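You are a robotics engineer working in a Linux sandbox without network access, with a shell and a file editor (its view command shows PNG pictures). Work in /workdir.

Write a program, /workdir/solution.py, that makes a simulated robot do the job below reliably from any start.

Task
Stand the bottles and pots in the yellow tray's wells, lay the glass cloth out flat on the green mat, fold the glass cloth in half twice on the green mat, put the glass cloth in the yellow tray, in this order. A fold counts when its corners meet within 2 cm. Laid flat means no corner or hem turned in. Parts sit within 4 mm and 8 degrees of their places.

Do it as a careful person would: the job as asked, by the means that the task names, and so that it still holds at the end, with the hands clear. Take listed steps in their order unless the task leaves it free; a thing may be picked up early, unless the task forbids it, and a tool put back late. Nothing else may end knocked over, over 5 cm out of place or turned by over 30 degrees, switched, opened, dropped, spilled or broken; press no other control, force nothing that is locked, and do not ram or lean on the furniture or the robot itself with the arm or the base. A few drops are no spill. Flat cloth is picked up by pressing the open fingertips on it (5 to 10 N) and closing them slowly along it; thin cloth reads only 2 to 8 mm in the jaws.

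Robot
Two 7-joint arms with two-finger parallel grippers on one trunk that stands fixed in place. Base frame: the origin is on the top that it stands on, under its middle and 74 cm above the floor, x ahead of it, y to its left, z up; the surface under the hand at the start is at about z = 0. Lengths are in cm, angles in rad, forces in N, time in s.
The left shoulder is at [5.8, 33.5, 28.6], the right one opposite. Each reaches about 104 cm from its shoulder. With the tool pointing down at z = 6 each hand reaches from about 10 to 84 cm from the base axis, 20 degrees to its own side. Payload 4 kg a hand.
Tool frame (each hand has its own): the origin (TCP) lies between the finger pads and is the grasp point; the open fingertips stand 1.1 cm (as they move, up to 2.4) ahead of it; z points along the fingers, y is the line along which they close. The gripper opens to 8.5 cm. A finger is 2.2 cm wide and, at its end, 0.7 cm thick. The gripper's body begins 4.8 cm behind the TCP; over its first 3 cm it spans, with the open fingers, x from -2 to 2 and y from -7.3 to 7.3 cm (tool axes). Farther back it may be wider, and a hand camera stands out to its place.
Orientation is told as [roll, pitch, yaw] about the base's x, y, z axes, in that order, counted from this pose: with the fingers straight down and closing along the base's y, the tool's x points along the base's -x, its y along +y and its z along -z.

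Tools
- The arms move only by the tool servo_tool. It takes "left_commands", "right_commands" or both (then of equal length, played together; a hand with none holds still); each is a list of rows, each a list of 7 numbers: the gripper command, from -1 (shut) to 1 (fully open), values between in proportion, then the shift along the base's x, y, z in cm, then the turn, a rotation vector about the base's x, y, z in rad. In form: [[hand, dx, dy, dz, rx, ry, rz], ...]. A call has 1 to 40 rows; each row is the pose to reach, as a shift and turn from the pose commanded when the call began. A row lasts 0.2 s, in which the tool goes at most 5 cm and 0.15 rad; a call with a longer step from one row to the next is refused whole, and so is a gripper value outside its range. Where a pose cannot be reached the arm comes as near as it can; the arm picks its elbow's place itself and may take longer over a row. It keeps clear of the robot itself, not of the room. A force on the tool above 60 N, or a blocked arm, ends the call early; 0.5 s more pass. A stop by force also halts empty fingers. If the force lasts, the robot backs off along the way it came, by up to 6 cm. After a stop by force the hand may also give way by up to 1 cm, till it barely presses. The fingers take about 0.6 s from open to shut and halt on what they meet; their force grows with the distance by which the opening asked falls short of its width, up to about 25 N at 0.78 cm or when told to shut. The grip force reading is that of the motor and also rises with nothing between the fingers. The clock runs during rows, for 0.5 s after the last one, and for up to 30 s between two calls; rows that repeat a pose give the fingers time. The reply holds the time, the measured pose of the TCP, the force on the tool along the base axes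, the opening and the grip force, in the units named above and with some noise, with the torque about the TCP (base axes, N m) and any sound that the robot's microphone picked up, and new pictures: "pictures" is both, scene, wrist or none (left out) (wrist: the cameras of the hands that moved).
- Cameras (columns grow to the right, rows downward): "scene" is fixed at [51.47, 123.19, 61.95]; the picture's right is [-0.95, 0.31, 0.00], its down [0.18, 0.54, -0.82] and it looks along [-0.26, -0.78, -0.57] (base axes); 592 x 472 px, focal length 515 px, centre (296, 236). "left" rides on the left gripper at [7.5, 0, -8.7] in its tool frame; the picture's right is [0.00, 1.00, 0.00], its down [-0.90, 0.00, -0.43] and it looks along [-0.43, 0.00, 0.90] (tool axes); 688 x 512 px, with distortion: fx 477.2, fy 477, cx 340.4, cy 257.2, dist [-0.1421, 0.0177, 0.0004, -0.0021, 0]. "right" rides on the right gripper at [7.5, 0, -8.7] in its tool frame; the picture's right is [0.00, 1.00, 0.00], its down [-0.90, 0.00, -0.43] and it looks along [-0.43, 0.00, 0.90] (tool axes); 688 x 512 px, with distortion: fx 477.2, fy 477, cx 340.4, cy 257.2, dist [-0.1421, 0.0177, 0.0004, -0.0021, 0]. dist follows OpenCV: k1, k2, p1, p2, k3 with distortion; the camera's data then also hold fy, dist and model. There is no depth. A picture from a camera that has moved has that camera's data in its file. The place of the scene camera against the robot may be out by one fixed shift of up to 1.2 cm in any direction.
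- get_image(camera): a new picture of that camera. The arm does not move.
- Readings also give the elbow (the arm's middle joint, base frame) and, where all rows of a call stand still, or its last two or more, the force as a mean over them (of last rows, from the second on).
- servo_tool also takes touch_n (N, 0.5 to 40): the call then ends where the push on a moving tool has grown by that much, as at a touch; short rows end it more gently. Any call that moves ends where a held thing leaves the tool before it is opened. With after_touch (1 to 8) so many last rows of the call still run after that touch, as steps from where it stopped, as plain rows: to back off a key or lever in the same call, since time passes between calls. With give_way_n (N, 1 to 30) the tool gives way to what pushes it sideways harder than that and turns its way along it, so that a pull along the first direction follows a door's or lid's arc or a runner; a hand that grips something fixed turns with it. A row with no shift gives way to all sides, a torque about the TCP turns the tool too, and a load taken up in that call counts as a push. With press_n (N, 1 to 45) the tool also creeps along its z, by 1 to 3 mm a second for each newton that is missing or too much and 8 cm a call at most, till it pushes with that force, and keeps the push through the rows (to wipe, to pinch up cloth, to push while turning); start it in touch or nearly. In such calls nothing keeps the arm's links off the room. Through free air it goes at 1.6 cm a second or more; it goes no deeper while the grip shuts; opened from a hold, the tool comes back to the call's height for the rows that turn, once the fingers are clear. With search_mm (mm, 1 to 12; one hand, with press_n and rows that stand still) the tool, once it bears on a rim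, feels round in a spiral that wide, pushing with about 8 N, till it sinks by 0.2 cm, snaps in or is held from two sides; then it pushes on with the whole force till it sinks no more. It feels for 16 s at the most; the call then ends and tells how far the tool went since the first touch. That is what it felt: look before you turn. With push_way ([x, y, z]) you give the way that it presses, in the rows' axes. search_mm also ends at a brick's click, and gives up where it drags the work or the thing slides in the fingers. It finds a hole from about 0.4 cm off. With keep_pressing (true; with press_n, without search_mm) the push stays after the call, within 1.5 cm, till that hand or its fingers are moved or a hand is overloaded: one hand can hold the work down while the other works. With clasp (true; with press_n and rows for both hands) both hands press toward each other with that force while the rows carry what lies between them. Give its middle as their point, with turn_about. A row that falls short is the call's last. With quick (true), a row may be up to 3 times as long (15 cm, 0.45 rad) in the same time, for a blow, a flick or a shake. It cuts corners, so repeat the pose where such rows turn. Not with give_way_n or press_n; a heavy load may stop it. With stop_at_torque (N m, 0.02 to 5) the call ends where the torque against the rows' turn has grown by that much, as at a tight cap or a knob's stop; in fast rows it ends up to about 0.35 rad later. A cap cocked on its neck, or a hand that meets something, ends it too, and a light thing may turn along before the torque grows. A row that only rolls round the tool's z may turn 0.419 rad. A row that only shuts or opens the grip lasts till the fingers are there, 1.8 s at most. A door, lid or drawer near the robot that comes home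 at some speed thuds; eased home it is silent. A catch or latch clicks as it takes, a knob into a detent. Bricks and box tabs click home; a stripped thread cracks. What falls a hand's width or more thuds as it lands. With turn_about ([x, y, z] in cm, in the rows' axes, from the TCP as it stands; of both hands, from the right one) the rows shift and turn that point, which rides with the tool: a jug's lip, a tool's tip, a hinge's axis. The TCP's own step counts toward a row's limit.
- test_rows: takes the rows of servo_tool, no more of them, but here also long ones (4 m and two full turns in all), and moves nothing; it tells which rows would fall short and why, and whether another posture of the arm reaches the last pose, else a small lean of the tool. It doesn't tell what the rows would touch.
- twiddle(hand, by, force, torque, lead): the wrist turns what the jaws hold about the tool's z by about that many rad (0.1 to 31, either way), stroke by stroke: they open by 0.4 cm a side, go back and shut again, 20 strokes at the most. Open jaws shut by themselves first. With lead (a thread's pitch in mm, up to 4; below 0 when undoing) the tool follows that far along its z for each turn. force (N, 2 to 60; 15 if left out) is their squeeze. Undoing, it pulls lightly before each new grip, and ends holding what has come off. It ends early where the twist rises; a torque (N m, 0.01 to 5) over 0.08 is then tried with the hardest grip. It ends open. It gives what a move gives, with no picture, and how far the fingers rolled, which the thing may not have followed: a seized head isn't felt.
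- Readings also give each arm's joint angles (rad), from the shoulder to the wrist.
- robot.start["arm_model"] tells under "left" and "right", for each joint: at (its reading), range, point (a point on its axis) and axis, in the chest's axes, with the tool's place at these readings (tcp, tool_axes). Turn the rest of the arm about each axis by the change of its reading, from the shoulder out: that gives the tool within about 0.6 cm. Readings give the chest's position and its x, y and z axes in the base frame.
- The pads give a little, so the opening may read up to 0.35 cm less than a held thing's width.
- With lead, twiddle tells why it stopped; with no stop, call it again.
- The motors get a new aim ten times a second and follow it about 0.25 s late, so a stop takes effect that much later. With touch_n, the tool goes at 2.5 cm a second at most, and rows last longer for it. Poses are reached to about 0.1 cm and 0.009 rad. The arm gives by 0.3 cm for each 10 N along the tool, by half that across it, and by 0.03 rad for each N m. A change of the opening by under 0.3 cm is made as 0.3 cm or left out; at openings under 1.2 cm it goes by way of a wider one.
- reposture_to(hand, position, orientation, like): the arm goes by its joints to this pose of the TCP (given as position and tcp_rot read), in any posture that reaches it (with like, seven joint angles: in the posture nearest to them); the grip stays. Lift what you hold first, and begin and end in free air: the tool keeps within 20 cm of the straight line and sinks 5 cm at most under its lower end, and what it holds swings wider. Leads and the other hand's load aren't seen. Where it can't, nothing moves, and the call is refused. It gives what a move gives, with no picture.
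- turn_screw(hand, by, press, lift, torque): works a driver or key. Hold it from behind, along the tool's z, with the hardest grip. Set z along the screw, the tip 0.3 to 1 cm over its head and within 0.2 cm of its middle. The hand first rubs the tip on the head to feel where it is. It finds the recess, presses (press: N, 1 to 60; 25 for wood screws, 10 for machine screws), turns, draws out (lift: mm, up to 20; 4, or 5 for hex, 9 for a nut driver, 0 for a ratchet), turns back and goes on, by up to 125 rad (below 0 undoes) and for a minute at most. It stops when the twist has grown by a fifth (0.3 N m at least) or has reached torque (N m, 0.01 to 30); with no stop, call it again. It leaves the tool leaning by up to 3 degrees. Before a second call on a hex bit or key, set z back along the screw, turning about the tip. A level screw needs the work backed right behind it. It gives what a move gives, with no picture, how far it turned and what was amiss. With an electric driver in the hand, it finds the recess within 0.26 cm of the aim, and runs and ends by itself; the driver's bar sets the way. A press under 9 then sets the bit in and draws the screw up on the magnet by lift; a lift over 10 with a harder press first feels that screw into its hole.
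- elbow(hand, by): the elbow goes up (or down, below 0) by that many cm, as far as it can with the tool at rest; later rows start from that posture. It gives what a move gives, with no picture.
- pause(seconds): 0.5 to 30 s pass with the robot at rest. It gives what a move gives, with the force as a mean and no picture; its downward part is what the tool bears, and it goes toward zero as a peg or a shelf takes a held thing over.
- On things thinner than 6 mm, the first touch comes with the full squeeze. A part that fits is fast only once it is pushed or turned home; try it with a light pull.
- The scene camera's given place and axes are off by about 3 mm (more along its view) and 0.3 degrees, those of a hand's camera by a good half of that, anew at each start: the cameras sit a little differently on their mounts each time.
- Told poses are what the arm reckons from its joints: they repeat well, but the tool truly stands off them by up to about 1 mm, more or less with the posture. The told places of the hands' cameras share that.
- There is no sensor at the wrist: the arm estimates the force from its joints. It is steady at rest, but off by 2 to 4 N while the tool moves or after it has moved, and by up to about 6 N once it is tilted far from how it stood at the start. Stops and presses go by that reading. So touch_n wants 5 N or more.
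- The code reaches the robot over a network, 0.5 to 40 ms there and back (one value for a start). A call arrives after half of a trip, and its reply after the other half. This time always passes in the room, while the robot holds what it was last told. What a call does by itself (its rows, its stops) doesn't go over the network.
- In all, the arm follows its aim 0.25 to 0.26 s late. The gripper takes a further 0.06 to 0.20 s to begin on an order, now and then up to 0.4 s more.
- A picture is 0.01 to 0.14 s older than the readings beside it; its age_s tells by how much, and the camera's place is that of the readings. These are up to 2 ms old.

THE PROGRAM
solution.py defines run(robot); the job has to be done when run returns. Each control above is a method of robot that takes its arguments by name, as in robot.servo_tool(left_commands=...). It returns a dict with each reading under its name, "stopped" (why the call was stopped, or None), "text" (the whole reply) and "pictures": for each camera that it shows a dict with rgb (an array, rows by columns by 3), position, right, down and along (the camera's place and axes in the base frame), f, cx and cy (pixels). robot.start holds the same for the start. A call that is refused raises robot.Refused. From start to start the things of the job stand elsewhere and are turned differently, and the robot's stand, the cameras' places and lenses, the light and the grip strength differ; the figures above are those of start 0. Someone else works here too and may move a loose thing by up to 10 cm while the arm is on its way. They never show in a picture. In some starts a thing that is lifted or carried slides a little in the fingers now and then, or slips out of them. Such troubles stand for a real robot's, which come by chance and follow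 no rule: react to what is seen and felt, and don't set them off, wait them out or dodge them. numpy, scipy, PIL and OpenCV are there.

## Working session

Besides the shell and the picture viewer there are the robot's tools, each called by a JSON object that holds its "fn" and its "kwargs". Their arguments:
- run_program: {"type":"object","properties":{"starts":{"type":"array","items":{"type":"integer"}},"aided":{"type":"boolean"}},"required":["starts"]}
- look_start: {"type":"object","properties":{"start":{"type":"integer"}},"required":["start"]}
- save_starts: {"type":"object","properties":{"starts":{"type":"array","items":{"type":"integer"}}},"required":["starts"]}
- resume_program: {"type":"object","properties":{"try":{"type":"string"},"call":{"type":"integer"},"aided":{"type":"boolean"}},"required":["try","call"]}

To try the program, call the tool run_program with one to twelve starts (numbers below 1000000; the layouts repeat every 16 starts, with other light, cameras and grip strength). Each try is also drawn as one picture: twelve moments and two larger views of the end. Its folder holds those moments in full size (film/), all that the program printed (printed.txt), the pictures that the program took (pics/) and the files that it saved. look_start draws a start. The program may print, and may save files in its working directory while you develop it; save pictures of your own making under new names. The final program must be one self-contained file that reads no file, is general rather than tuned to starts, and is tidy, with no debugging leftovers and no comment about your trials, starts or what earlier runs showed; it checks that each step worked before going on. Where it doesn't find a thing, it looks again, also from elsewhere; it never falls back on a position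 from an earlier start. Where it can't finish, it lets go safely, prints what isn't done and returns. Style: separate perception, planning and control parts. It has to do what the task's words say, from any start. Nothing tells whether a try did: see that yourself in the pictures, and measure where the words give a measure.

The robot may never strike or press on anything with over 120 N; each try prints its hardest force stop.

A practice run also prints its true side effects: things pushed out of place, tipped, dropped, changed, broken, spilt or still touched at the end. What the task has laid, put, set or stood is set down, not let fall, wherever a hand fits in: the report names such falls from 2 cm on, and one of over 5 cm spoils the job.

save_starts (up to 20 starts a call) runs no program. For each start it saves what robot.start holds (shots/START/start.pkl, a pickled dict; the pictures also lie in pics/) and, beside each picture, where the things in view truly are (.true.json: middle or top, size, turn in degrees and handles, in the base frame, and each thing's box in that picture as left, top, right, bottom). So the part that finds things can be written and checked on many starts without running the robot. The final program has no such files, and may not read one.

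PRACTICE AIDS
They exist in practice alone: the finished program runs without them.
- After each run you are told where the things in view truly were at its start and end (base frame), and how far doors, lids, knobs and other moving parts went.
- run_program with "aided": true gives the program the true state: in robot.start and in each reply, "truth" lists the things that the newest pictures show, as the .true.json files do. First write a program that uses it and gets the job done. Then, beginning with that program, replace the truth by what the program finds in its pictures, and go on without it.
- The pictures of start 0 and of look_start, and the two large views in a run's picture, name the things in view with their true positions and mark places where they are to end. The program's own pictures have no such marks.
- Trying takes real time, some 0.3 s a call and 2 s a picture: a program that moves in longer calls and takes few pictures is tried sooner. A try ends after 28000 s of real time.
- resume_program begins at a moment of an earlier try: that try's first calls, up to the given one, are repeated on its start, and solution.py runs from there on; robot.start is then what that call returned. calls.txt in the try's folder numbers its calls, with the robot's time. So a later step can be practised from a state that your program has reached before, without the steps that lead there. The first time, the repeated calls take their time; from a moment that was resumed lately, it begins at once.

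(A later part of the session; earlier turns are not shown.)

```bash
cd /workdir; cat dev/harness.py dev/xlib.py dev/t_full.py dev/x16.py dev/x25.py; ls dev
```

```text
# ---------------------------------------------------------------- development harness
import builtins as _bi, time as _time, traceback as _tb, pickle as _pk
np.set_printoptions(precision=2, suppress=True, linewidth=200)
_LOG = open('log.txt', 'a'); _T0 = _time.time(); _S = {'t': 0, 'n': 0, 'truth': {}, 'k': 0}
def log(*a):
    _bi.print('[%3d %.0f/%.0f]' % (_S['n'], _S['t'], _time.time() - _T0), *a, file=_LOG, flush=True)
_ARM = {'left': {'at': [-0.42132, 0.4482, 0.39008, 1.32279, -0.16773, 1.40237, -2.33717], 'range': [[-3.05433, 3.05433], [-2.19911, 2.19911], [-3.05433, 3.05433], [0.03491, 2.53073], [-3.05433, 3.05433], [-2.04204, 2.04204], [-3.05433, 3.05433]], 'point': [[6.0, 33.0, -12.83], [5.78, 33.49, 0.0], [13.84, 37.8, 18.96], [22.6, 41.08, 37.82], [37.29, 55.44, 34.23], [44.55, 62.95, 32.46], [44.56, 62.94, 15.71]], 'axis': [[0.0, 0.0, -1.0], [-0.409, 0.9125, 0.0], [0.3954, 0.1772, 0.9012], [-0.6909, 0.7039, 0.1648], [0.6837, 0.7103, -0.1672], [-0.7204, 0.6935, 0.0002], [0.0001, 0.0004, -1.0]], 'slides': [False, False, False, False, False, False, False], 'tcp': [44.56, 62.95, 1.51], 'tool_axes': [[-1.0, 0.0001, -0.0001], [0.0001, 1.0, 0.0004], [0.0001, 0.0004, -1.0]]}, 'right': {'at': [0.8861, 0.40108, 0.05637, 1.23325, -0.02129, 1.50639, 2.30872], 'range': [[-3.05433, 3.05433], [-2.19911, 2.19911], [-3.05433, 3.05433], [0.03491, 2.53073], [-3.05433, 3.05433], [-2.04204, 2.04204], [-3.05433, 3.05433]], 'point': [[6.0, -33.0, -12.83], [6.42, -33.34, 0.0], [12.11, -27.38, 19.37], [16.83, -20.59, 38.73], [30.35, -4.77, 37.4], [37.45, 3.06, 36.73], [37.47, 3.08, 19.99]], 'axis': [[0.0, 0.0, 1.0],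 [-0.7746, 0.6325, 0.0], [-0.2469, -0.3024, -0.9206], [-0.7405, 0.6717, -0.022], [-0.6715, -0.7383, 0.063], [-0.7398, 0.6728, -0.0008], [-0.0016, -0.0005, 1.0]], 'slides': [False, False, False, False, False, False, False], 'tcp': [37.49, 3.09, 5.78], 'tool_axes': [[-1.0, 0.0002, -0.0016], [0.0002, 1.0, 0.0005], [0.0016, 0.0005, -1.0]]}}
class Spy:
    def __init__(self, robot):
        self.r = robot; self.start = robot.start; self.Refused = robot.Refused
        self.note(robot.start)
        _S['key'] = round(truth('hardener bottle').get('centre', [0, 0])[1] * 10)
        self.resumed = robot.start.get('time', 0) > 1
        if 'arm_model' not in self.start: self.start = dict(self.start, arm_model=_ARM)
    def note(self, r):
        _S['t'] = r.get('time', _S['t'])
        if 'left_joint angles' in r: _S['joints'] = r['left_joint angles'], r['right_joint angles']
        if isinstance(r.get('truth'), list):
            for t in r['truth']:
                _S['truth'][t['name'] + ('_top' if 'top' in t else '')] = t
    def __getattr__(self, name):
        def call(**kw):
            try:
                r = getattr(self.r, name)(**kw)
            except self.r.Refused as e:
                log('REFUSED', name, e, kw if name != 'servo_tool' else '', _S.get('joints')); raise
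            if name != 'test_rows': _S['n'] += 1
            self.note(r)
            extra = [l for l in r['text'].split('\n') if any(w in l for w in ('reach', 'sound', 'heard', 'left the', 'search', 'felt', 'slid', 'slip'))]
            if r.get('stopped') or extra:
                log('  .', name, str(r.get('stopped'))[:95], ' | '.join(extra)[:200], r.get('left_position'), r.get('right_position'))
            return r
        return call
def truth(name):
    return _S['truth'].get(name, {})
def _short(v):
    if isinstance(v, Container): return v.name
    if isinstance(v, Frame): return 'F(%s %.3f)' % (v.origin, v.yaw)
    if isinstance(v, View): return 'view'
    if callable(v): return 'f'
    if isinstance(v, Cloth): return 'cloth'
    if isinstance(v, np.ndarray): return str(v) if v.size < 9 else 'arr'
    if isinstance(v, (float, np.floating)): return '%.2f' % v
    if isinstance(v, (tuple, list, set)): return '(' + ', '.join(_short(x) for x in list(v)[:6]) + ')'
    if isinstance(v, dict): return '{' + ', '.join('%s: %s' % (_short(k), _short(x)) for k, x in v.items()) + '}'
    return str(v)[:100]
def trace(owner, name, skip=0, after=None):
    f = owner[name] if isinstance(owner, dict) else getattr(owner, name)
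    def g(*a, **k):
        try:
            r = f(*a, **k)
        except Trouble as e:
            log(name, 'TROUBLE', e); raise
        log(name, _short(a[skip:]), '->', _short(r), after(a, r) if after else '')
        return r
    if isinstance(owner, dict): owner[name] = g
    else: setattr(owner, name, g)
_look = Rig.look
def _spy_look(self, hand, target=None):
    v = _look(self, hand, target)
    _S['k'] += 1; v.k = _S['k']
    ok, clear = cv2.imencode('.png', v.clear)
    ok, rgb = cv2.imencode('.png', v.rgb)
    _pk.dump(dict(rgb=rgb, clear=clear, axes=v.axes, eye=v.eye, focal=v.focal, centre=v.centre, dist=v.dist, mat_colour=self.mat_colour[hand], n=_S['n'], hand=hand,
                  truth=dict(_S['truth']), poses={h: self.pose(h) for h in HANDS}, openings={h: self.opening(h) for h in HANDS}, mat=self.room.mat and (self.room.mat.origin, self.room.mat.yaw), edge=self.room.bench_edge), open('v%03d.pkl' % v.k, 'wb'))
    return v
Rig.look = _spy_look
G = globals()
for n in ('find_mat', 'find_tray', 'mount_error_from'): trace(G, n, 1)
trace(G, 'plan_holds', 1)
for n in ('take', 'insert', 'put_aside', 'bring_out'):
    trace(Packer, n, 1, lambda a, r: (a[0].rig.opening('left'), a[0].rig.pose('left')[0], [(truth(k.name).get('centre'), truth(k.name).get('tilt')) for k in a if isinstance(k, Container)]))
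def cloth_truth():
    t = truth('glass cloth'); return (t.get('lies_open'), t.get('own_corners'))
trace(Folder, 'look_at_cloth', 1, lambda a, r: ('v%d' % _S['k'], int(r.area), int(sum(t.square for t in r.tips)), _short(tuple(r.as_rectangle(a[0].room.bench_edge))[:2] + tuple(r.as_rectangle(a[0].room.bench_edge))[3:]), cloth_truth()))
trace(Folder, 'look_closely', 3, lambda a, r: 'v%d' % _S['k'])
_plan_lay = plan_lay
def plan_lay(room, pickup, goals):
    t = _time.time(); r = _plan_lay(room, pickup, goals)
    log('PICKUP', pickup.name.replace(' ', '_'), bool(r), [g[0].xy for g in pickup.grips], r and _short(r[1]), 'r%.1f %.1fs' % (pickup.rating, _time.time() - t))
    return r
def snap(rig, hand, tag):
    rig.look(hand)
    log('SNAP', 'v%d' % _S['k'], tag, rig.opening(hand), rig.pose(hand)[0], cloth_truth())
_perform = Folder.perform
def _spy_perform(self, plan, *a, **k):
    if plan: log('PERFORM', {h: (_short(p.grip.xy), _short(p.hold), _short(p.poses[-1][0]), _short(p.poses[-1][1][:2, 2])) for h, p in plan[0].items()})
    return _perform(self, plan, *a, **k)
Folder.perform = _spy_perform
_pinch = Folder.pinch
def _spy_pinch(self, parts):
    try: return _pinch(self, parts)
    finally:
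        log('PINCH', [self.rig.opening(h) for h in parts])
        if SNAPS:
            for h in parts: snap(self.rig, h, 'pinched-' + h[0])
Folder.pinch = _spy_pinch
_unpinch = Folder.unpinch
def _spy_unpinch(self, parts):
    log('LANDED', [self.rig.opening(h) for h in parts])
    if SNAPS:
        for h in parts: snap(self.rig, h, 'landed-' + h[0])
    _unpinch(self, parts)
Folder.unpinch = _spy_unpinch
_persist = persist
def print(*a): log('TROUBLE' if 'done' not in str(a[0]) else 'NOTE', *a)
def persist(step, recover, tries):
    if step.__qualname__.startswith('Folder'): log('BEGUN'); tries = CLOTH_TRIES
    return _persist(step, recover, tries)
CLOTH_TRIES = 40
_run = run
def run(robot):
    try: _run(Spy(robot))
    except Exception: log(_tb.format_exc())
trace(Scout, 'check_wells', 1, lambda a, r: (len(a[0].packed), [(truth(k.name).get('centre'), truth(k.name).get('tilt')) for k in CONTAINERS]))
def resumed(robot, mat, mount=(0, 0, 0)):
    spy = Spy(robot); scout = Scout(Rig(spy)); room = scout.room
    room.mat = Frame(np.array(mat, float), 0); room.bench_edge = mat[0] + 24; room.tray = Frame(np.array(mat) + [5, 34.5], 0)
    room.board_votes[[i for i, p in enumerate(BOARD_PLACES) if abs(p.origin[0] + 26.1) < .3 and p.origin[1] == 2 and p.yaw == 0][0]] = 1
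    scout.packed = set(CONTAINERS)
    for k in CONTAINERS: room.standing[k] = room.well_foot(k)
    scout.rig.mount_error['left'] = np.r_[mount, 0, 0, 0][:6]
    log('BEGUN')
    return scout

def gaps():
    c = np.array(truth('glass cloth').get('own_corners', np.zeros((4, 3))))
    return np.sort(cdist(c, c)[np.triu_indices(4, 1)]), c[:, 2]
_let_go = Folder.let_go
def _spy_let_go(self, hands):
    _let_go(self, hands)
    if SNAPS:
        for h in hands: snap(self.rig, h, 'risen-' + h[0])
Folder.let_go = _spy_let_go
SNAPS = False
trace(Folder, 'folds_seen', 9, lambda a, r: 'gaps %s z %s' % gaps())

_iron = Folder.iron
def _spy_iron(self, parts):
    log('IRON', {h: (_short(p.grip.xy), _short(p.hold)) for h, p in parts.items()}); _iron(self, parts)
Folder.iron = _spy_iron
import os as _os, re as _re
_m = _re.search(r'start(\d+)', _os.getcwd()); START = int(_m.group(1)) if _m else -1

_slide = Folder.slide
def _spy_slide(self, parts):
    if parts: log('SLIDE', {h: (_short(p.grip.xy), _short(p.hold), _short(p.poses[-1][0])) for h, p in parts.items()})
    _slide(self, parts)
Folder.slide = _spy_slide
_ease = Rig.ease
def _spy_ease(self, goals, opening):
    def pics(tag):
        for h in goals: state(self, tag + '-' + h[0], h)
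    if SNAPS: pics('before%.0f' % opening)
    r = _ease(self, goals, opening); log('EASE', opening, [self.opening(h) for h in goals])
    if SNAPS: pics('after%.0f' % opening)
    return r
Rig.ease = _spy_ease
def corners(rig, tag='', hand='left'):
    rig.look(hand)
    c = np.array(truth('glass cloth')['own_corners'])
    log('SNAP', 'v%d' % _S['k'], tag or '-', rig.opening(hand), ' '.join('(%.1f,%.1f,%.1f)' % tuple(p) for p in c))
    return c
def scene(rig, tag):
    cv2.imwrite('scene_%s.png' % tag, rig.robot.get_image(camera='scene')['pictures']['scene']['rgb'][..., ::-1])
def do_cloth(folder, n, strict=False):
    if strict: folder.spread = lambda cloth: 1 / 0
    for k in range(n):
        try:
            if folder.advance(): log('DONE'); return
        except Trouble as e:
            log('TROUBLE', e)
    folder.look_at_cloth()
def variant(n, name='q'):
    import random
    try:
        p = '/workdir/dev/queue_' + name
        k = len(open(p).read()); open(p, 'a').write('x'); log('NOTE queue', k)
    except Exception as e:
        k = random.SystemRandom().randrange(n); log('NOTE random', k, e)
    return k % n
def side_camera(rig, xy=(36, 5), yaw=np.pi / 2, z=12):
    axes = np.column_stack([UP, np.cross(at(direction(yaw)), UP), at(direction(yaw))])
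    rig.travel('right', (at(xy, z), axes))
def state(rig, tag, hand='right'):
    rig.look(hand); c = np.array(truth('glass cloth')['own_corners'])
    log('SNAP', 'v%d' % _S['k'], tag, '%.2f' % rig.opening('left'), 'gap %.1f' % gaps()[0][-1], ' '.join('(%.1f,%.1f,%.1f)' % tuple(p) for p in c))
def filmed(f, every):
    follow = f.follow
    def g(paths, speed):
        n = len(next(iter(paths.values())))
        marks = sorted(set([int(round(s * n)) for s in every] + [0, n]))
        for a, b in zip(marks, marks[1:]):
            follow({h: p[a:b] for h, p in paths.items()}, speed); state(f.rig, 'way%d' % b)
    f.follow = g
def tb(rig, tag, T, hand='right'):
    rig.look(hand); c = np.array(truth('glass cloth')['own_corners']); B = [i for i in range(4) if i not in T]
    log('SNAP', 'v%d' % _S['k'], tag, 'gap %.1f' % gaps()[0][-1], 'T-B', c[T].mean(0) - c[B].mean(0), 'pairs %.1f %.1f' % (norm(c[T[0]] - c[T[1]]), norm(c[B[0]] - c[B[1]])), ' '.join('(%.1f,%.1f,%.1f)' % tuple(p) for p in c))
MATS = {0: (23.5, 43), 1: (23.5, 38), 5: (23.5, 38), 8: (23.5, 33), 10: (18.5, 38)}
def begin(robot):
    scout = resumed(robot, MATS.get(START % 16, (23.5, 43)), (0, 0.1, -0.1)); f = Folder(scout)
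    return f, f.rig, f.room
def cs(): return np.array(truth('glass cloth')['own_corners'])
def both(rig, tag): state(rig, tag, 'left'); state(rig, tag, 'right')
def watcher(rig, xy=(52, 13), a=2.05, z=6):
    rig.travel('right', (at(xy, z), np.column_stack([UP, np.cross(at(direction(a)), UP), at(direction(a))])))
def aimed(u, elevation, side=1):
    """fingers along heading u and down by elevation; camera to the left (side 1) or right of u"""
    z = at(direction(u) * np.cos(elevation), -np.sin(elevation)); x = side * at(left_of(direction(u)))
    return np.column_stack([x, np.cross(z, x), z])
def tips_at(spot, axes, opening=0.0): return np.asarray(spot, float) - fingertip_reach(opening) * axes[:, 2], axes
def slerp(a, b, s): return Rotation.from_rotvec(s * turn_between(a, b)).as_matrix() @ a
def swivel(f, pivot, press_at, closing, angle, opening=6.0, force=4):
    rig, room = f.rig, f.room
    _, grip, hold = min(pinch_holds(room, 'left', [Grip(press_at, closing, opening, 0.0, None)]), key=lambda o: o[0] + abs(wrist_twist(room.arms['left'], press_at, o[2].yaw + angle / 2)) * 0.1)
    down = pinching_pose(room, grip, hold)
    rig.travel('left', raised(down, 4), opening); rig.try_move({'left': [raised(down, 0.6)]}, speed=5, touch_n=8)
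    p, a = rig.aim['left']; c = at(pivot, p[2])
    rig.send({'left': [((c + turn(UP, s * angle) @ (p - c), turn(UP, s * angle) @ a), opening) for s in np.r_[0, 0, 0, np.linspace(0, 1, 14), 1]]}, press_n=force, push_way=[0, 0, -1])
    rig.move({'left': [raised(rig.aim['left'], 5)]}, speed=8)
def drag(f, press_at, closing, legs, opening=7.0, force=8):
    """legs: [(xy, angle)] of the press point"""
    rig, room = f.rig, f.room
    _, grip, hold = min(pinch_holds(room, 'left', [Grip(press_at, closing, opening, 0.0, None)]), key=lambda o: o[0] + abs(wrist_twist(room.arms['left'], press_at, o[2].yaw + legs[-1][1] / 2)) * 0.3)
    down = pinching_pose(room, grip, hold)
    rig.travel('left', raised(down, 4), opening); rig.try_move({'left': [raised(down, 0.6)]}, speed=5, touch_n=8)
    keys = np.array([[*press_at, 0]] + [[*xy, a] for xy, a in legs])
    steps = np.vstack([keys[:1]] * 3 + [np.linspace(a, b, 2 + int(max(norm(b[:2] - a[:2]) / 1.0, abs(b[2] - a[2]) / 0.08)))[1:] for a, b in zip(keys, keys[1:])] + [keys[-1:]])
    p, a = rig.aim['left']; pass
    rig.send({'left': [((at(s[:2], p[2]) + turn(UP, s[2]) @ at(p[:2] - press_at), turn(UP, s[2]) @ a), opening) for s in steps]}, press_n=force, push_way=[0, 0, -1])
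    rig.move({'left': [raised(rig.aim['left'], 5)]}, speed=8)
def level_axes(way, slope=0.0):
    z = at(np.cos(slope) * direction(way), -np.sin(slope)); y = -at(left_of(direction(way)))
    return np.column_stack([np.cross(y, z), y, z])
def rel(rig, tag, holder):
    viewer = HANDS[holder == 'left']; rig.look(viewer); c = cs() - rig.pose(holder)[0]
    log('SNAP', 'v%d' % _S['k'], tag, '%.2f' % rig.opening(holder), ' '.join('(%.1f,%.1f,%.1f)' % tuple(p) for p in c))
def shake(rig, hand, axis, amp, n=3):
    p, a = rig.aim[hand]
    rig.send({hand: [((p + s * amp * axis, a), rig.asked[hand]) for s in [1, 1, -1, -1] * n + [0, 0, 0, 0, 0]]}, quick=True)
    rig.aim[hand] = p, a
def tip_state(f, tag, i, hand='left'):
    f.rig.look(hand); t = truth('glass cloth'); c = cs(); m = c[(i + 2) % 4]
    a, b = c[(i + 1) % 4], c[(i - 1) % 4]
    log('SNAP', 'v%d' % _S['k'], tag, 'op %.2f' % f.rig.opening(hand), 'corner', c[i], 'sides %.1f %.1f diag %.1f' % tuple(norm(c[i, :2] - q[:2]) for q in (a, b, m)), 'top', t['top_z'])
def corner_part(f, i, inside, opening, slide, hand='left', slew=0.0):
    c = cs(); inward = unit(c[(i + 2) % 4, :2] - c[i, :2]); closing = direction(heading(inward) + slew)
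    grip = Grip(c[i, :2] + inside * inward, closing, opening, slide, Edge(c[i, :2], inward, True))
    _, grip, hold = min(pinch_holds(f.room, hand, [grip]), key=lambda o: o[0]); part = Part(grip, hold, [])
    f.rig.travel(hand, hovering_pose(f.room, part), opening)
    f.touch_down({hand: pinching_pose(f.room, grip, hold)})
    return {hand: part}
def lift_look(f, tag, i, hand='left'):
    f.rig.try_move({hand: [backed(f.rig.aim[hand], 7)]}, speed=8); tip_state(f, tag, i, hand)
def press_corner(f, i, inside, force, seconds):
    corner_part(f, i, inside, 0.0, 0.0)
    for _ in range(max(1, round(seconds / 5))): f.rig.fingers(['left'], [0.0] * int(5 * min(5, seconds)), press_n=force, push_way=[0, 0, -1])
    lift_look(f, 'press%d-%ds' % (force, seconds), i)
def pinch_corner(f, i, margin, opening, seconds, lift=0):
    parts = corner_part(f, i, margin + opening / 2, opening, opening / 2); f.pinch(parts); tip_state(f, 'pinched', i)
    down = f.rig.aim['left']
    if lift: f.rig.try_move({'left': [raised(down, lift)]}, speed=8)
    if seconds: f.rig.state = f.rig.robot.pause(seconds=seconds)
    if lift: f.rig.try_move({'left': [raised(down, 0.4)]}, speed=8)
    f.unpinch(parts); lift_look(f, 'pinch m%.1f o%.1f %ds' % (margin, opening, seconds), i)
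def fold2_watch(f):
    """logs top-minus-bottom at each stage of the second fold"""
    rig = f.rig; P = cs(); T = list(np.argsort(P[:, 0])[2:])
    ease, try_move = rig.ease, rig.try_move; st = {'stage': 0}
    def note(tag):
        for h in HANDS: tb(rig, tag + '-' + h[0] + ' %.2f' % rig.opening(h), T, h)
    def e(goals, opening):
        if opening > 0: note('landed')
        r = ease(goals, opening); note('eased%.0f' % opening); st['stage'] = 2 if opening > 0 else 1
        return r
    def m(paths, *a, **k):
        if st['stage'] != 2: return try_move(paths, *a, **k)
        st['stage'] = 3
        for i in range(len(next(iter(paths.values())))):
            r = try_move({h: p[i:i + 1] for h, p in paths.items()}, *a, **k); note('back%d' % i)
        return r
    rig.ease, rig.try_move = e, m
CLOTH_TRIES = 22
def run(robot):
    global SNAPS
    try:
        f, rig, room = begin(robot); f.folds = 1; f.expected = np.array([room.bench_edge - 12.5, 38.]); SNAPS = True
        do_cloth(f, 8, True)
    except ZeroDivisionError: log('TROUBLE would spread')
    except Exception: log(_tb.format_exc())
VARS = [dict(order=['right', 'left']), dict(order=['right', 'left'], spread=0.0, short=0.0), dict(order=None, spread=0.0), dict(order=['right', 'left'], spread=0.0, short=0.3, depth=2.0, land=0.6)]
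OPT = dict(order=None, spread=0.35, short=0.7, depth=2.8, land=0.8)
def page_turn(room, shape, side, slope, camera):
    frame, (length, width) = shape.frame, shape.size
    outward, aside = side * frame.axes[1], side * (width / 2 - OPT['depth'])
    half = (room.bench_edge + 1.7 - frame.to_base((0, aside))[0]) / frame.axes[0, 0]
    def place(share):
        angle = np.pi * share
        axes = reaching_axes(heading(-outward) - side * (0.05 + 0.15 * np.cos(angle)), slope, camera) @ turn(UP, side * angle)
        local = half * np.cos(angle) + OPT['short'] * share, aside + OPT['spread'] * side * share ** 4
        return at(frame.to_base(local), 0.35 * length * abs(np.sin(angle)) ** (1 + share / 2) + 0.5 + OPT['land'] * share), axes
    (start, first), (end, last) = place(0), place(1)
    under = pose_under(start + at(1.3 * outward, -4.0), first, JAW_GAP)
    approach = [at_safe_height(shifted(under, 5 * outward)), shifted(under, 5 * outward), under, pose_under(start, first, JAW_GAP)]
    carry = [pose_under(*place(share), 0.0) for share in np.linspace(0, 1, 15)]
    retreat = [pose_under(end + at(way * outward, z), last, AJAR) for way, z in ((0, 0.1), (1, 0.3), (4.5, 0.5), (7, 6))]
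    return Reach(approach, carry, retreat)
def fold_two(f):
    rig, room = f.rig, f.room
    shape = f.look_at_cloth().as_rectangle(room.bench_edge); P = cs(); T = list(np.argsort(P[:, 0])[2:])
    reaches = plan_second_fold(room, shape)
    for hand in sorted(reaches): rig.travel(hand, reaches[hand].approach[0], JAW_GAP, reaches[hand].posture)
    rig.try_move({hand: reach.approach[1:] for hand, reach in reaches.items()}, speed=8, touch_n=20)
    rig.ease({hand: reach.carry[0] for hand, reach in reaches.items()}, 0.0)
    f.expected = np.mean([reach.carry[-1][0][:2] for reach in reaches.values()], axis=0)
    f.follow({hand: reach.carry[1:] for hand, reach in reaches.items()}, 9); tb(rig, 'landed', T, 'left')
    order = OPT['order'] and (OPT['order'] if P[:, 1].mean() > shape.frame.origin[1] else OPT['order'][::-1])
    for hands in ([[h] for h in order] if order else [HANDS]):
        rig.ease({h: reaches[h].retreat[0] for h in hands}, AJAR); tb(rig, 'eased' + hands[0], T, 'left')
        rig.try_move({h: reaches[h].retreat[1:] for h in hands}, speed=5); tb(rig, 'back' + hands[0], T, 'right')
    f.look_at_cloth()
def run(robot):
    try:
        f, rig, room = begin(robot); f.folds = 1; f.expected = np.array([room.bench_edge - 13.5, 33.])
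        OPT.update(VARS[variant(len(VARS), 'f2')]); log('NOTE', OPT)
        fold_two(f)
    except Exception: log(_tb.format_exc())
ba.py
base0.py
build.sh
cc.py
cloth0.py
cs.py
cz.py
d1.py
e1.py
e10.py
e11.py
e12.py
e13.py
e2.py
e3.py
e4.py
e5.py
e6.py
e7.py
e8.py
e9.py
ed.py
ev_cal.py
ev_mount.py
ev_sp.py
ev_stand.py
f1.py
f2.py
fake.py
fe.py
fit.py
fit2.py
fitik.py
fl.py
fl.sh
harness.py
kin0.py
lg.py
lg2.py
mkset.py
mont.py
p1.py
p2.py
p3.py
p4.py
p5.py
p6.py
pairs.py
pc.py
pin.py
pp.py
pq.py
pv.py
queue_f2
queue_q
rl.sh
rows.pkl
set.pkl
show.py
snaps.py
sol.py
sv.py
t_all1.py
t_bottles.py
t_full.py
t_lay1.py
t_pin1.py
t_pin2.py
t_var.py
tab.py
tw.py
util.py
view0.py
why.py
x0.py
x1.py
x10.py
x11.py
x12.py
x13.py
x14.py
x15.py
x16.py
x17.py
x2.py
x20.py
x21.py
x22.py
x23.py
x24.py
x25.py
x3.py
x4.py
x5.py
x6.py
x7.py
x8.py
x9.py
xlib.py
```

```bash
cd /workdir; cat dev/f1.py dev/f2.py dev/cz.py dev/lg2.py; ls runs | tail -30; nproc; free -g
```

```text
"""f1.py pattern: first folds"""
import sys,glob,re,ast,numpy as np
np.set_printoptions(precision=1,suppress=True,linewidth=200,floatmode='fixed',sign=' ')
def nums(s): return [float(x) for x in re.findall(r'-?\d+\.?\d*(?:e-?\d+)?',s)]
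for pat in sys.argv[1:]:
  for run in sorted(glob.glob('/workdir/runs/'+pat),key=lambda r:(r.split('_start')[0],int(r.split('start')[1]))):
    prev=None; crease=False; perf=None
    try: L=open(run+'/log.txt').readlines()
    except: continue
    for l in L:
        b=l.split('] ',1)[-1].strip()
        if b.startswith('PICKUP'): crease=b.split()[1]=='crease'
        if b.startswith('PERFORM'): perf=ast.literal_eval(b[8:])
        if b.startswith('PINCH'): pin=nums(b)
        if b.startswith('look_at_cloth') and '->' in b and "'(F(" in b:
            m=re.search(r"'v(\d+)', (\d+), ",b); t=re.search(r"\((\d[\d.]*), (\[\[.*\]\])\)",b)
            if not t: continue
            C=np.array(ast.literal_eval(t.group(2))); sh=nums(b.split("'(F(")[1].split("'")[0])
            if prev and crease:
                P,s=prev; o=np.argsort(P[:,0]); T=o[2:][np.argsort(P[o[2:],1])]; B=o[:2][np.argsort(P[o[:2],1])]
                d=(P[T]-P[B]).mean(0); e=(P[[T[1],B[1]]]-P[[T[0],B[0]]]).mean(0); yaw=(np.arctan2(d[1],d[0])+np.arctan2(-e[0],e[1]))/2
                print(run.split('/')[-1],'v'+m.group(1),'yaw est %.3f sides %.3f hems %.3f'%(s[2],np.arctan2(d[1],d[0]),np.arctan2(-e[0],e[1])),'c err',np.array(s[:2])-P.mean(0)[:2],'T-B right',(C[T]-C[B])[0],'left',(C[T]-C[B])[1],'%.1fx%.1f m%.1f'%tuple(sh[3:6]),'R',perf['right'][1],'L',perf['left'][1],pin)
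            prev=C,sh; crease=False
"""f2.py pattern: first and second folds: displacement of corners"""
import sys,glob,re,ast,numpy as np
np.set_printoptions(precision=1,suppress=True,linewidth=200,floatmode='fixed',sign=' ')
def nums(s): return [float(x) for x in re.findall(r'-?\d+\.?\d*(?:e-?\d+)?',s)]
for pat in sys.argv[1:]:
  for run in sorted(glob.glob('/workdir/runs/'+pat),key=lambda r:(r.split('_start')[0],int(r.split('start')[1]))):
    prev=None; ease=[]
    try: L=open(run+'/log.txt').readlines()
    except: continue
    for l in L:
        b=l.split('] ',1)[-1].strip()
        if b.startswith('EASE'): ease.append(nums(b)[1:])
        if b.startswith('look_at_cloth') and '->' in b and "'(F(" in b:
            m=re.search(r"'v(\d+)', (\d+), ",b); t=re.search(r"\((\d[\d.]*), (\[\[.*\]\])\)",b)
            if not t: continue
            C=np.array(ast.literal_eval(t.group(2))); sh=nums(b.split("'(F(")[1].split("'")[0])
            if prev and ease and len(ease[0])==2 and prev[1][3]>30 and prev[1][4]<17:
                P,s=prev; T=np.argsort(P[:,0])[2:]; B=np.argsort(P[:,0])[:2]; side=np.sign(P[:,1].mean()-s[1])
                f=lambda v:v*[1,side,1]
                print(run.split('/')[-1],'v'+m.group(1),'open side %+d'%side,'yaw %.2f>%.2f'%(s[2],sh[2]),'Bmove',f((C-P)[B].mean(0))[:2],'T-B',f(C[T].mean(0)-C[B].mean(0)),'before',f(P[T].mean(0)-P[B].mean(0)-31.2*np.r_[np.cos(s[2]),np.sin(s[2]),0])[:2],'gap %.1f'%np.linalg.norm(C[:,None]-C[None],axis=-1).max(),'%.1fx%.1f m%.1f'%tuple(sh[3:6]),ease)
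            prev=C,sh; ease=[]
"""cz.py pattern: corner heights, bluntness and true insets in near-flat states"""
import sys,glob,re,ast,numpy as np
np.set_printoptions(precision=1,suppress=True,linewidth=200)
def nums(s): return [float(x) for x in re.findall(r'-?\d+\.?\d*(?:e-?\d+)?',s)]
SQ=np.array([(-.5,-.5),(.5,-.5),(.5,.5),(-.5,.5)])
for pat in sys.argv[1:]:
  for run in sorted(glob.glob('/workdir/runs/'+pat),key=lambda r:(r.split('_start')[0],int(r.split('start')[1]))):
    out=[]
    for l in open(run+'/log.txt'):
        b=l.split('] ',1)[-1].strip()
        if b.startswith('look_at_cloth') and '->' in b:
            m=re.search(r"'v(\d+)', (\d+), ",b); t=re.search(r"\((\d[\d.]*), (\[\[.*\]\])\)",b)
            if not t: continue
            C=np.array(ast.literal_eval(t.group(2))); sh=nums(b.split("'(F(")[1].split("'")[0])
            if int(m.group(2))>930:
                c,s=np.cos(sh[2]),np.sin(sh[2]); R=np.array(sh[:2])+(SQ*31.2)@np.array([[c,s],[-s,c]])
                k=np.linalg.norm(R[:,None]-C[None,:,:2],axis=-1).argmin(1)
                out.append('\n   v%s open%s '%(m.group(1),t.group(1))+'  '.join('c%d b%4.1f d%.1f z%.1f'%(j,sh[6+i],np.linalg.norm(R[i]-C[j,:2]),C[j,2]) for i,j in enumerate(k)))
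            elif sh[5]<1.5 and min(sh[3:5])<18:
                D=np.linalg.norm(C[:,None]-C[None],axis=-1)
                out.append('\n   v%s %.1fx%.1f '%(m.group(1),sh[3],sh[4])+' '.join('%d%d:%.1f'%(i,j,D[i,j]) for i in range(4) for j in range(i) if D[i,j]<8)+' z'+str(C[:,2]))
        elif b.startswith('PICKUP') and b.split()[2]=='True' and out: out.append(' '+b.split()[1])
        elif b.startswith('IRON'): out.append(' iron(%.0f,%.0f)'%tuple(nums(b.split('[')[1])[:2]))
        elif b.startswith('SLIDE'): out.append(' slide')
    o=[]; 
    for x in ''.join(out).split('\n'):
        if not o or x[8:]!=o[-1][8:]: o.append(x)
    print(run.split('/')[-1],'\n'.join(o))
"""lg2.py pattern: compact story of the cloth stage"""
import sys,glob,re,ast,numpy as np
def nums(s): return [float(x) for x in re.findall(r'-?\d+\.?\d*(?:e-?\d+)?',s)]
for pat in sys.argv[1:]:
  for run in sorted(glob.glob('/workdir/runs/'+pat),key=lambda r:(r.split('_start')[0],int(r.split('start')[1]))):
    out=[]; begun=False; C=None; nx=0
    for l in open(run+'/log.txt'):
        b=l.split('] ',1)[-1].strip()
        if b.startswith('BEGUN'): begun=True; out.append('T'+l.split(']')[0].split()[-1].split('/')[0])
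        if not begun:
            if b.startswith('TROUBLE') or 'REFUSED' in b: out.append('!'+b[8:50].split(';')[0])
            continue
        if b.startswith('look_at_cloth') and '->' in b:
            m=re.search(r"'v(\d+)', (\d+), ",b); t=re.search(r"\((\d[\d.]*), (\[\[.*\]\])\)",b)
            C=np.array(ast.literal_eval(t.group(2))) if t else None
            sh=nums(b.split("'(F(")[1].split("'")[0]); out.append('\n  v%s A%s'%(m.group(1),m.group(2)))
            if sh[5]<2.6 and int(m.group(2))>880 or sh[5]<1.7: out.append('%.1fx%.1f m%.1f b%s'%(sh[3],sh[4],sh[5],'/'.join('%.0f'%(10*x) for x in sh[6:10])))
        elif b.startswith('folds_seen'):
            f=b.split('-> ')[1].split()[0]
            if f!='None':
                g=nums(b.split('gaps')[1].split('z')[0]); out.append('F'+f+('' if f=='0' else ' g%.1f'%(g[1] if f=='1' else g[5])))
        elif b.startswith('PICKUP'):
            if b.split()[2]!='True': nx+=1; continue
            xy=np.array([nums(x) for x in re.findall(r'array\(\[([^\]]*)\]',b)]); g=nums(b.split('F(')[1])
            s='x%d '%nx*(nx>0)+b.split()[1]; nx=0
            if C is not None and b.split()[1]!='crease':
                d=np.linalg.norm(xy[:,None]-C[None,:,:2],axis=-1); k=d.argmin(1)
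                s+='(%s%s)'%('' if len(k)==1 else ['same ','','diag ',''][(k[0]-k[1])%4],'/'.join('%.0f'%x for x in d.min(1)))
            out.append(s+' r%.1f>%s%.0f'%(g[3],'M' if g[1]>25 and abs(g[2])<.1 else 'h',g[2]/np.pi*2))
        elif b.startswith('PINCH'): out.append('p'+'/'.join('%.0f'%(100*x) for x in nums(b)))
        elif b.startswith('LANDED'):
            if min(nums(b))<0.1: out.append('LOST'+'/'.join('%.0f'%(100*x) for x in nums(b)))
        elif b.startswith('IRON'): out.append('iron(%.0f,%.0f)'%tuple(nums(b.split('[')[1])[:2]))
        elif b.startswith('SLIDE'): out.append('slide')
        elif b.startswith('EASE 0'): out.append('edge'+b[8:].replace(' ',''))
        elif b.startswith('TROUBLE'): out.append('!'+b[8:70].split(';')[0])
        elif b.startswith('REFUSED'): out.append('REF')
        elif b.startswith('NOTE'): out.append(b[5:14])
        elif b.startswith('. '): out.append('<'+('slip' if 'held thing' in b else b[13:60])+'>')
        elif 'Error' in l: out.append(l.strip())
    print(run.split('/')[-1],' '.join(out).replace(' \n  ',' | '))
052_start5
052_start6
053_start1
053_start12
053_start2
053_start3
053_start4
053_start6
053_start7
053_start9
054_start0
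054_start1
054_start10
054_start11
054_start2
054_start3
054_start4
054_start5
054_start6
054_start7
054_start8
054_start9
055_start0
055_start1
055_start2
055_start3
056_start5
057_start5
058_start5
059_start5
2
               total        used        free      shared  buff/cache   available
Mem:               3           0           3           0           0           3
Swap:              0           0           0
```

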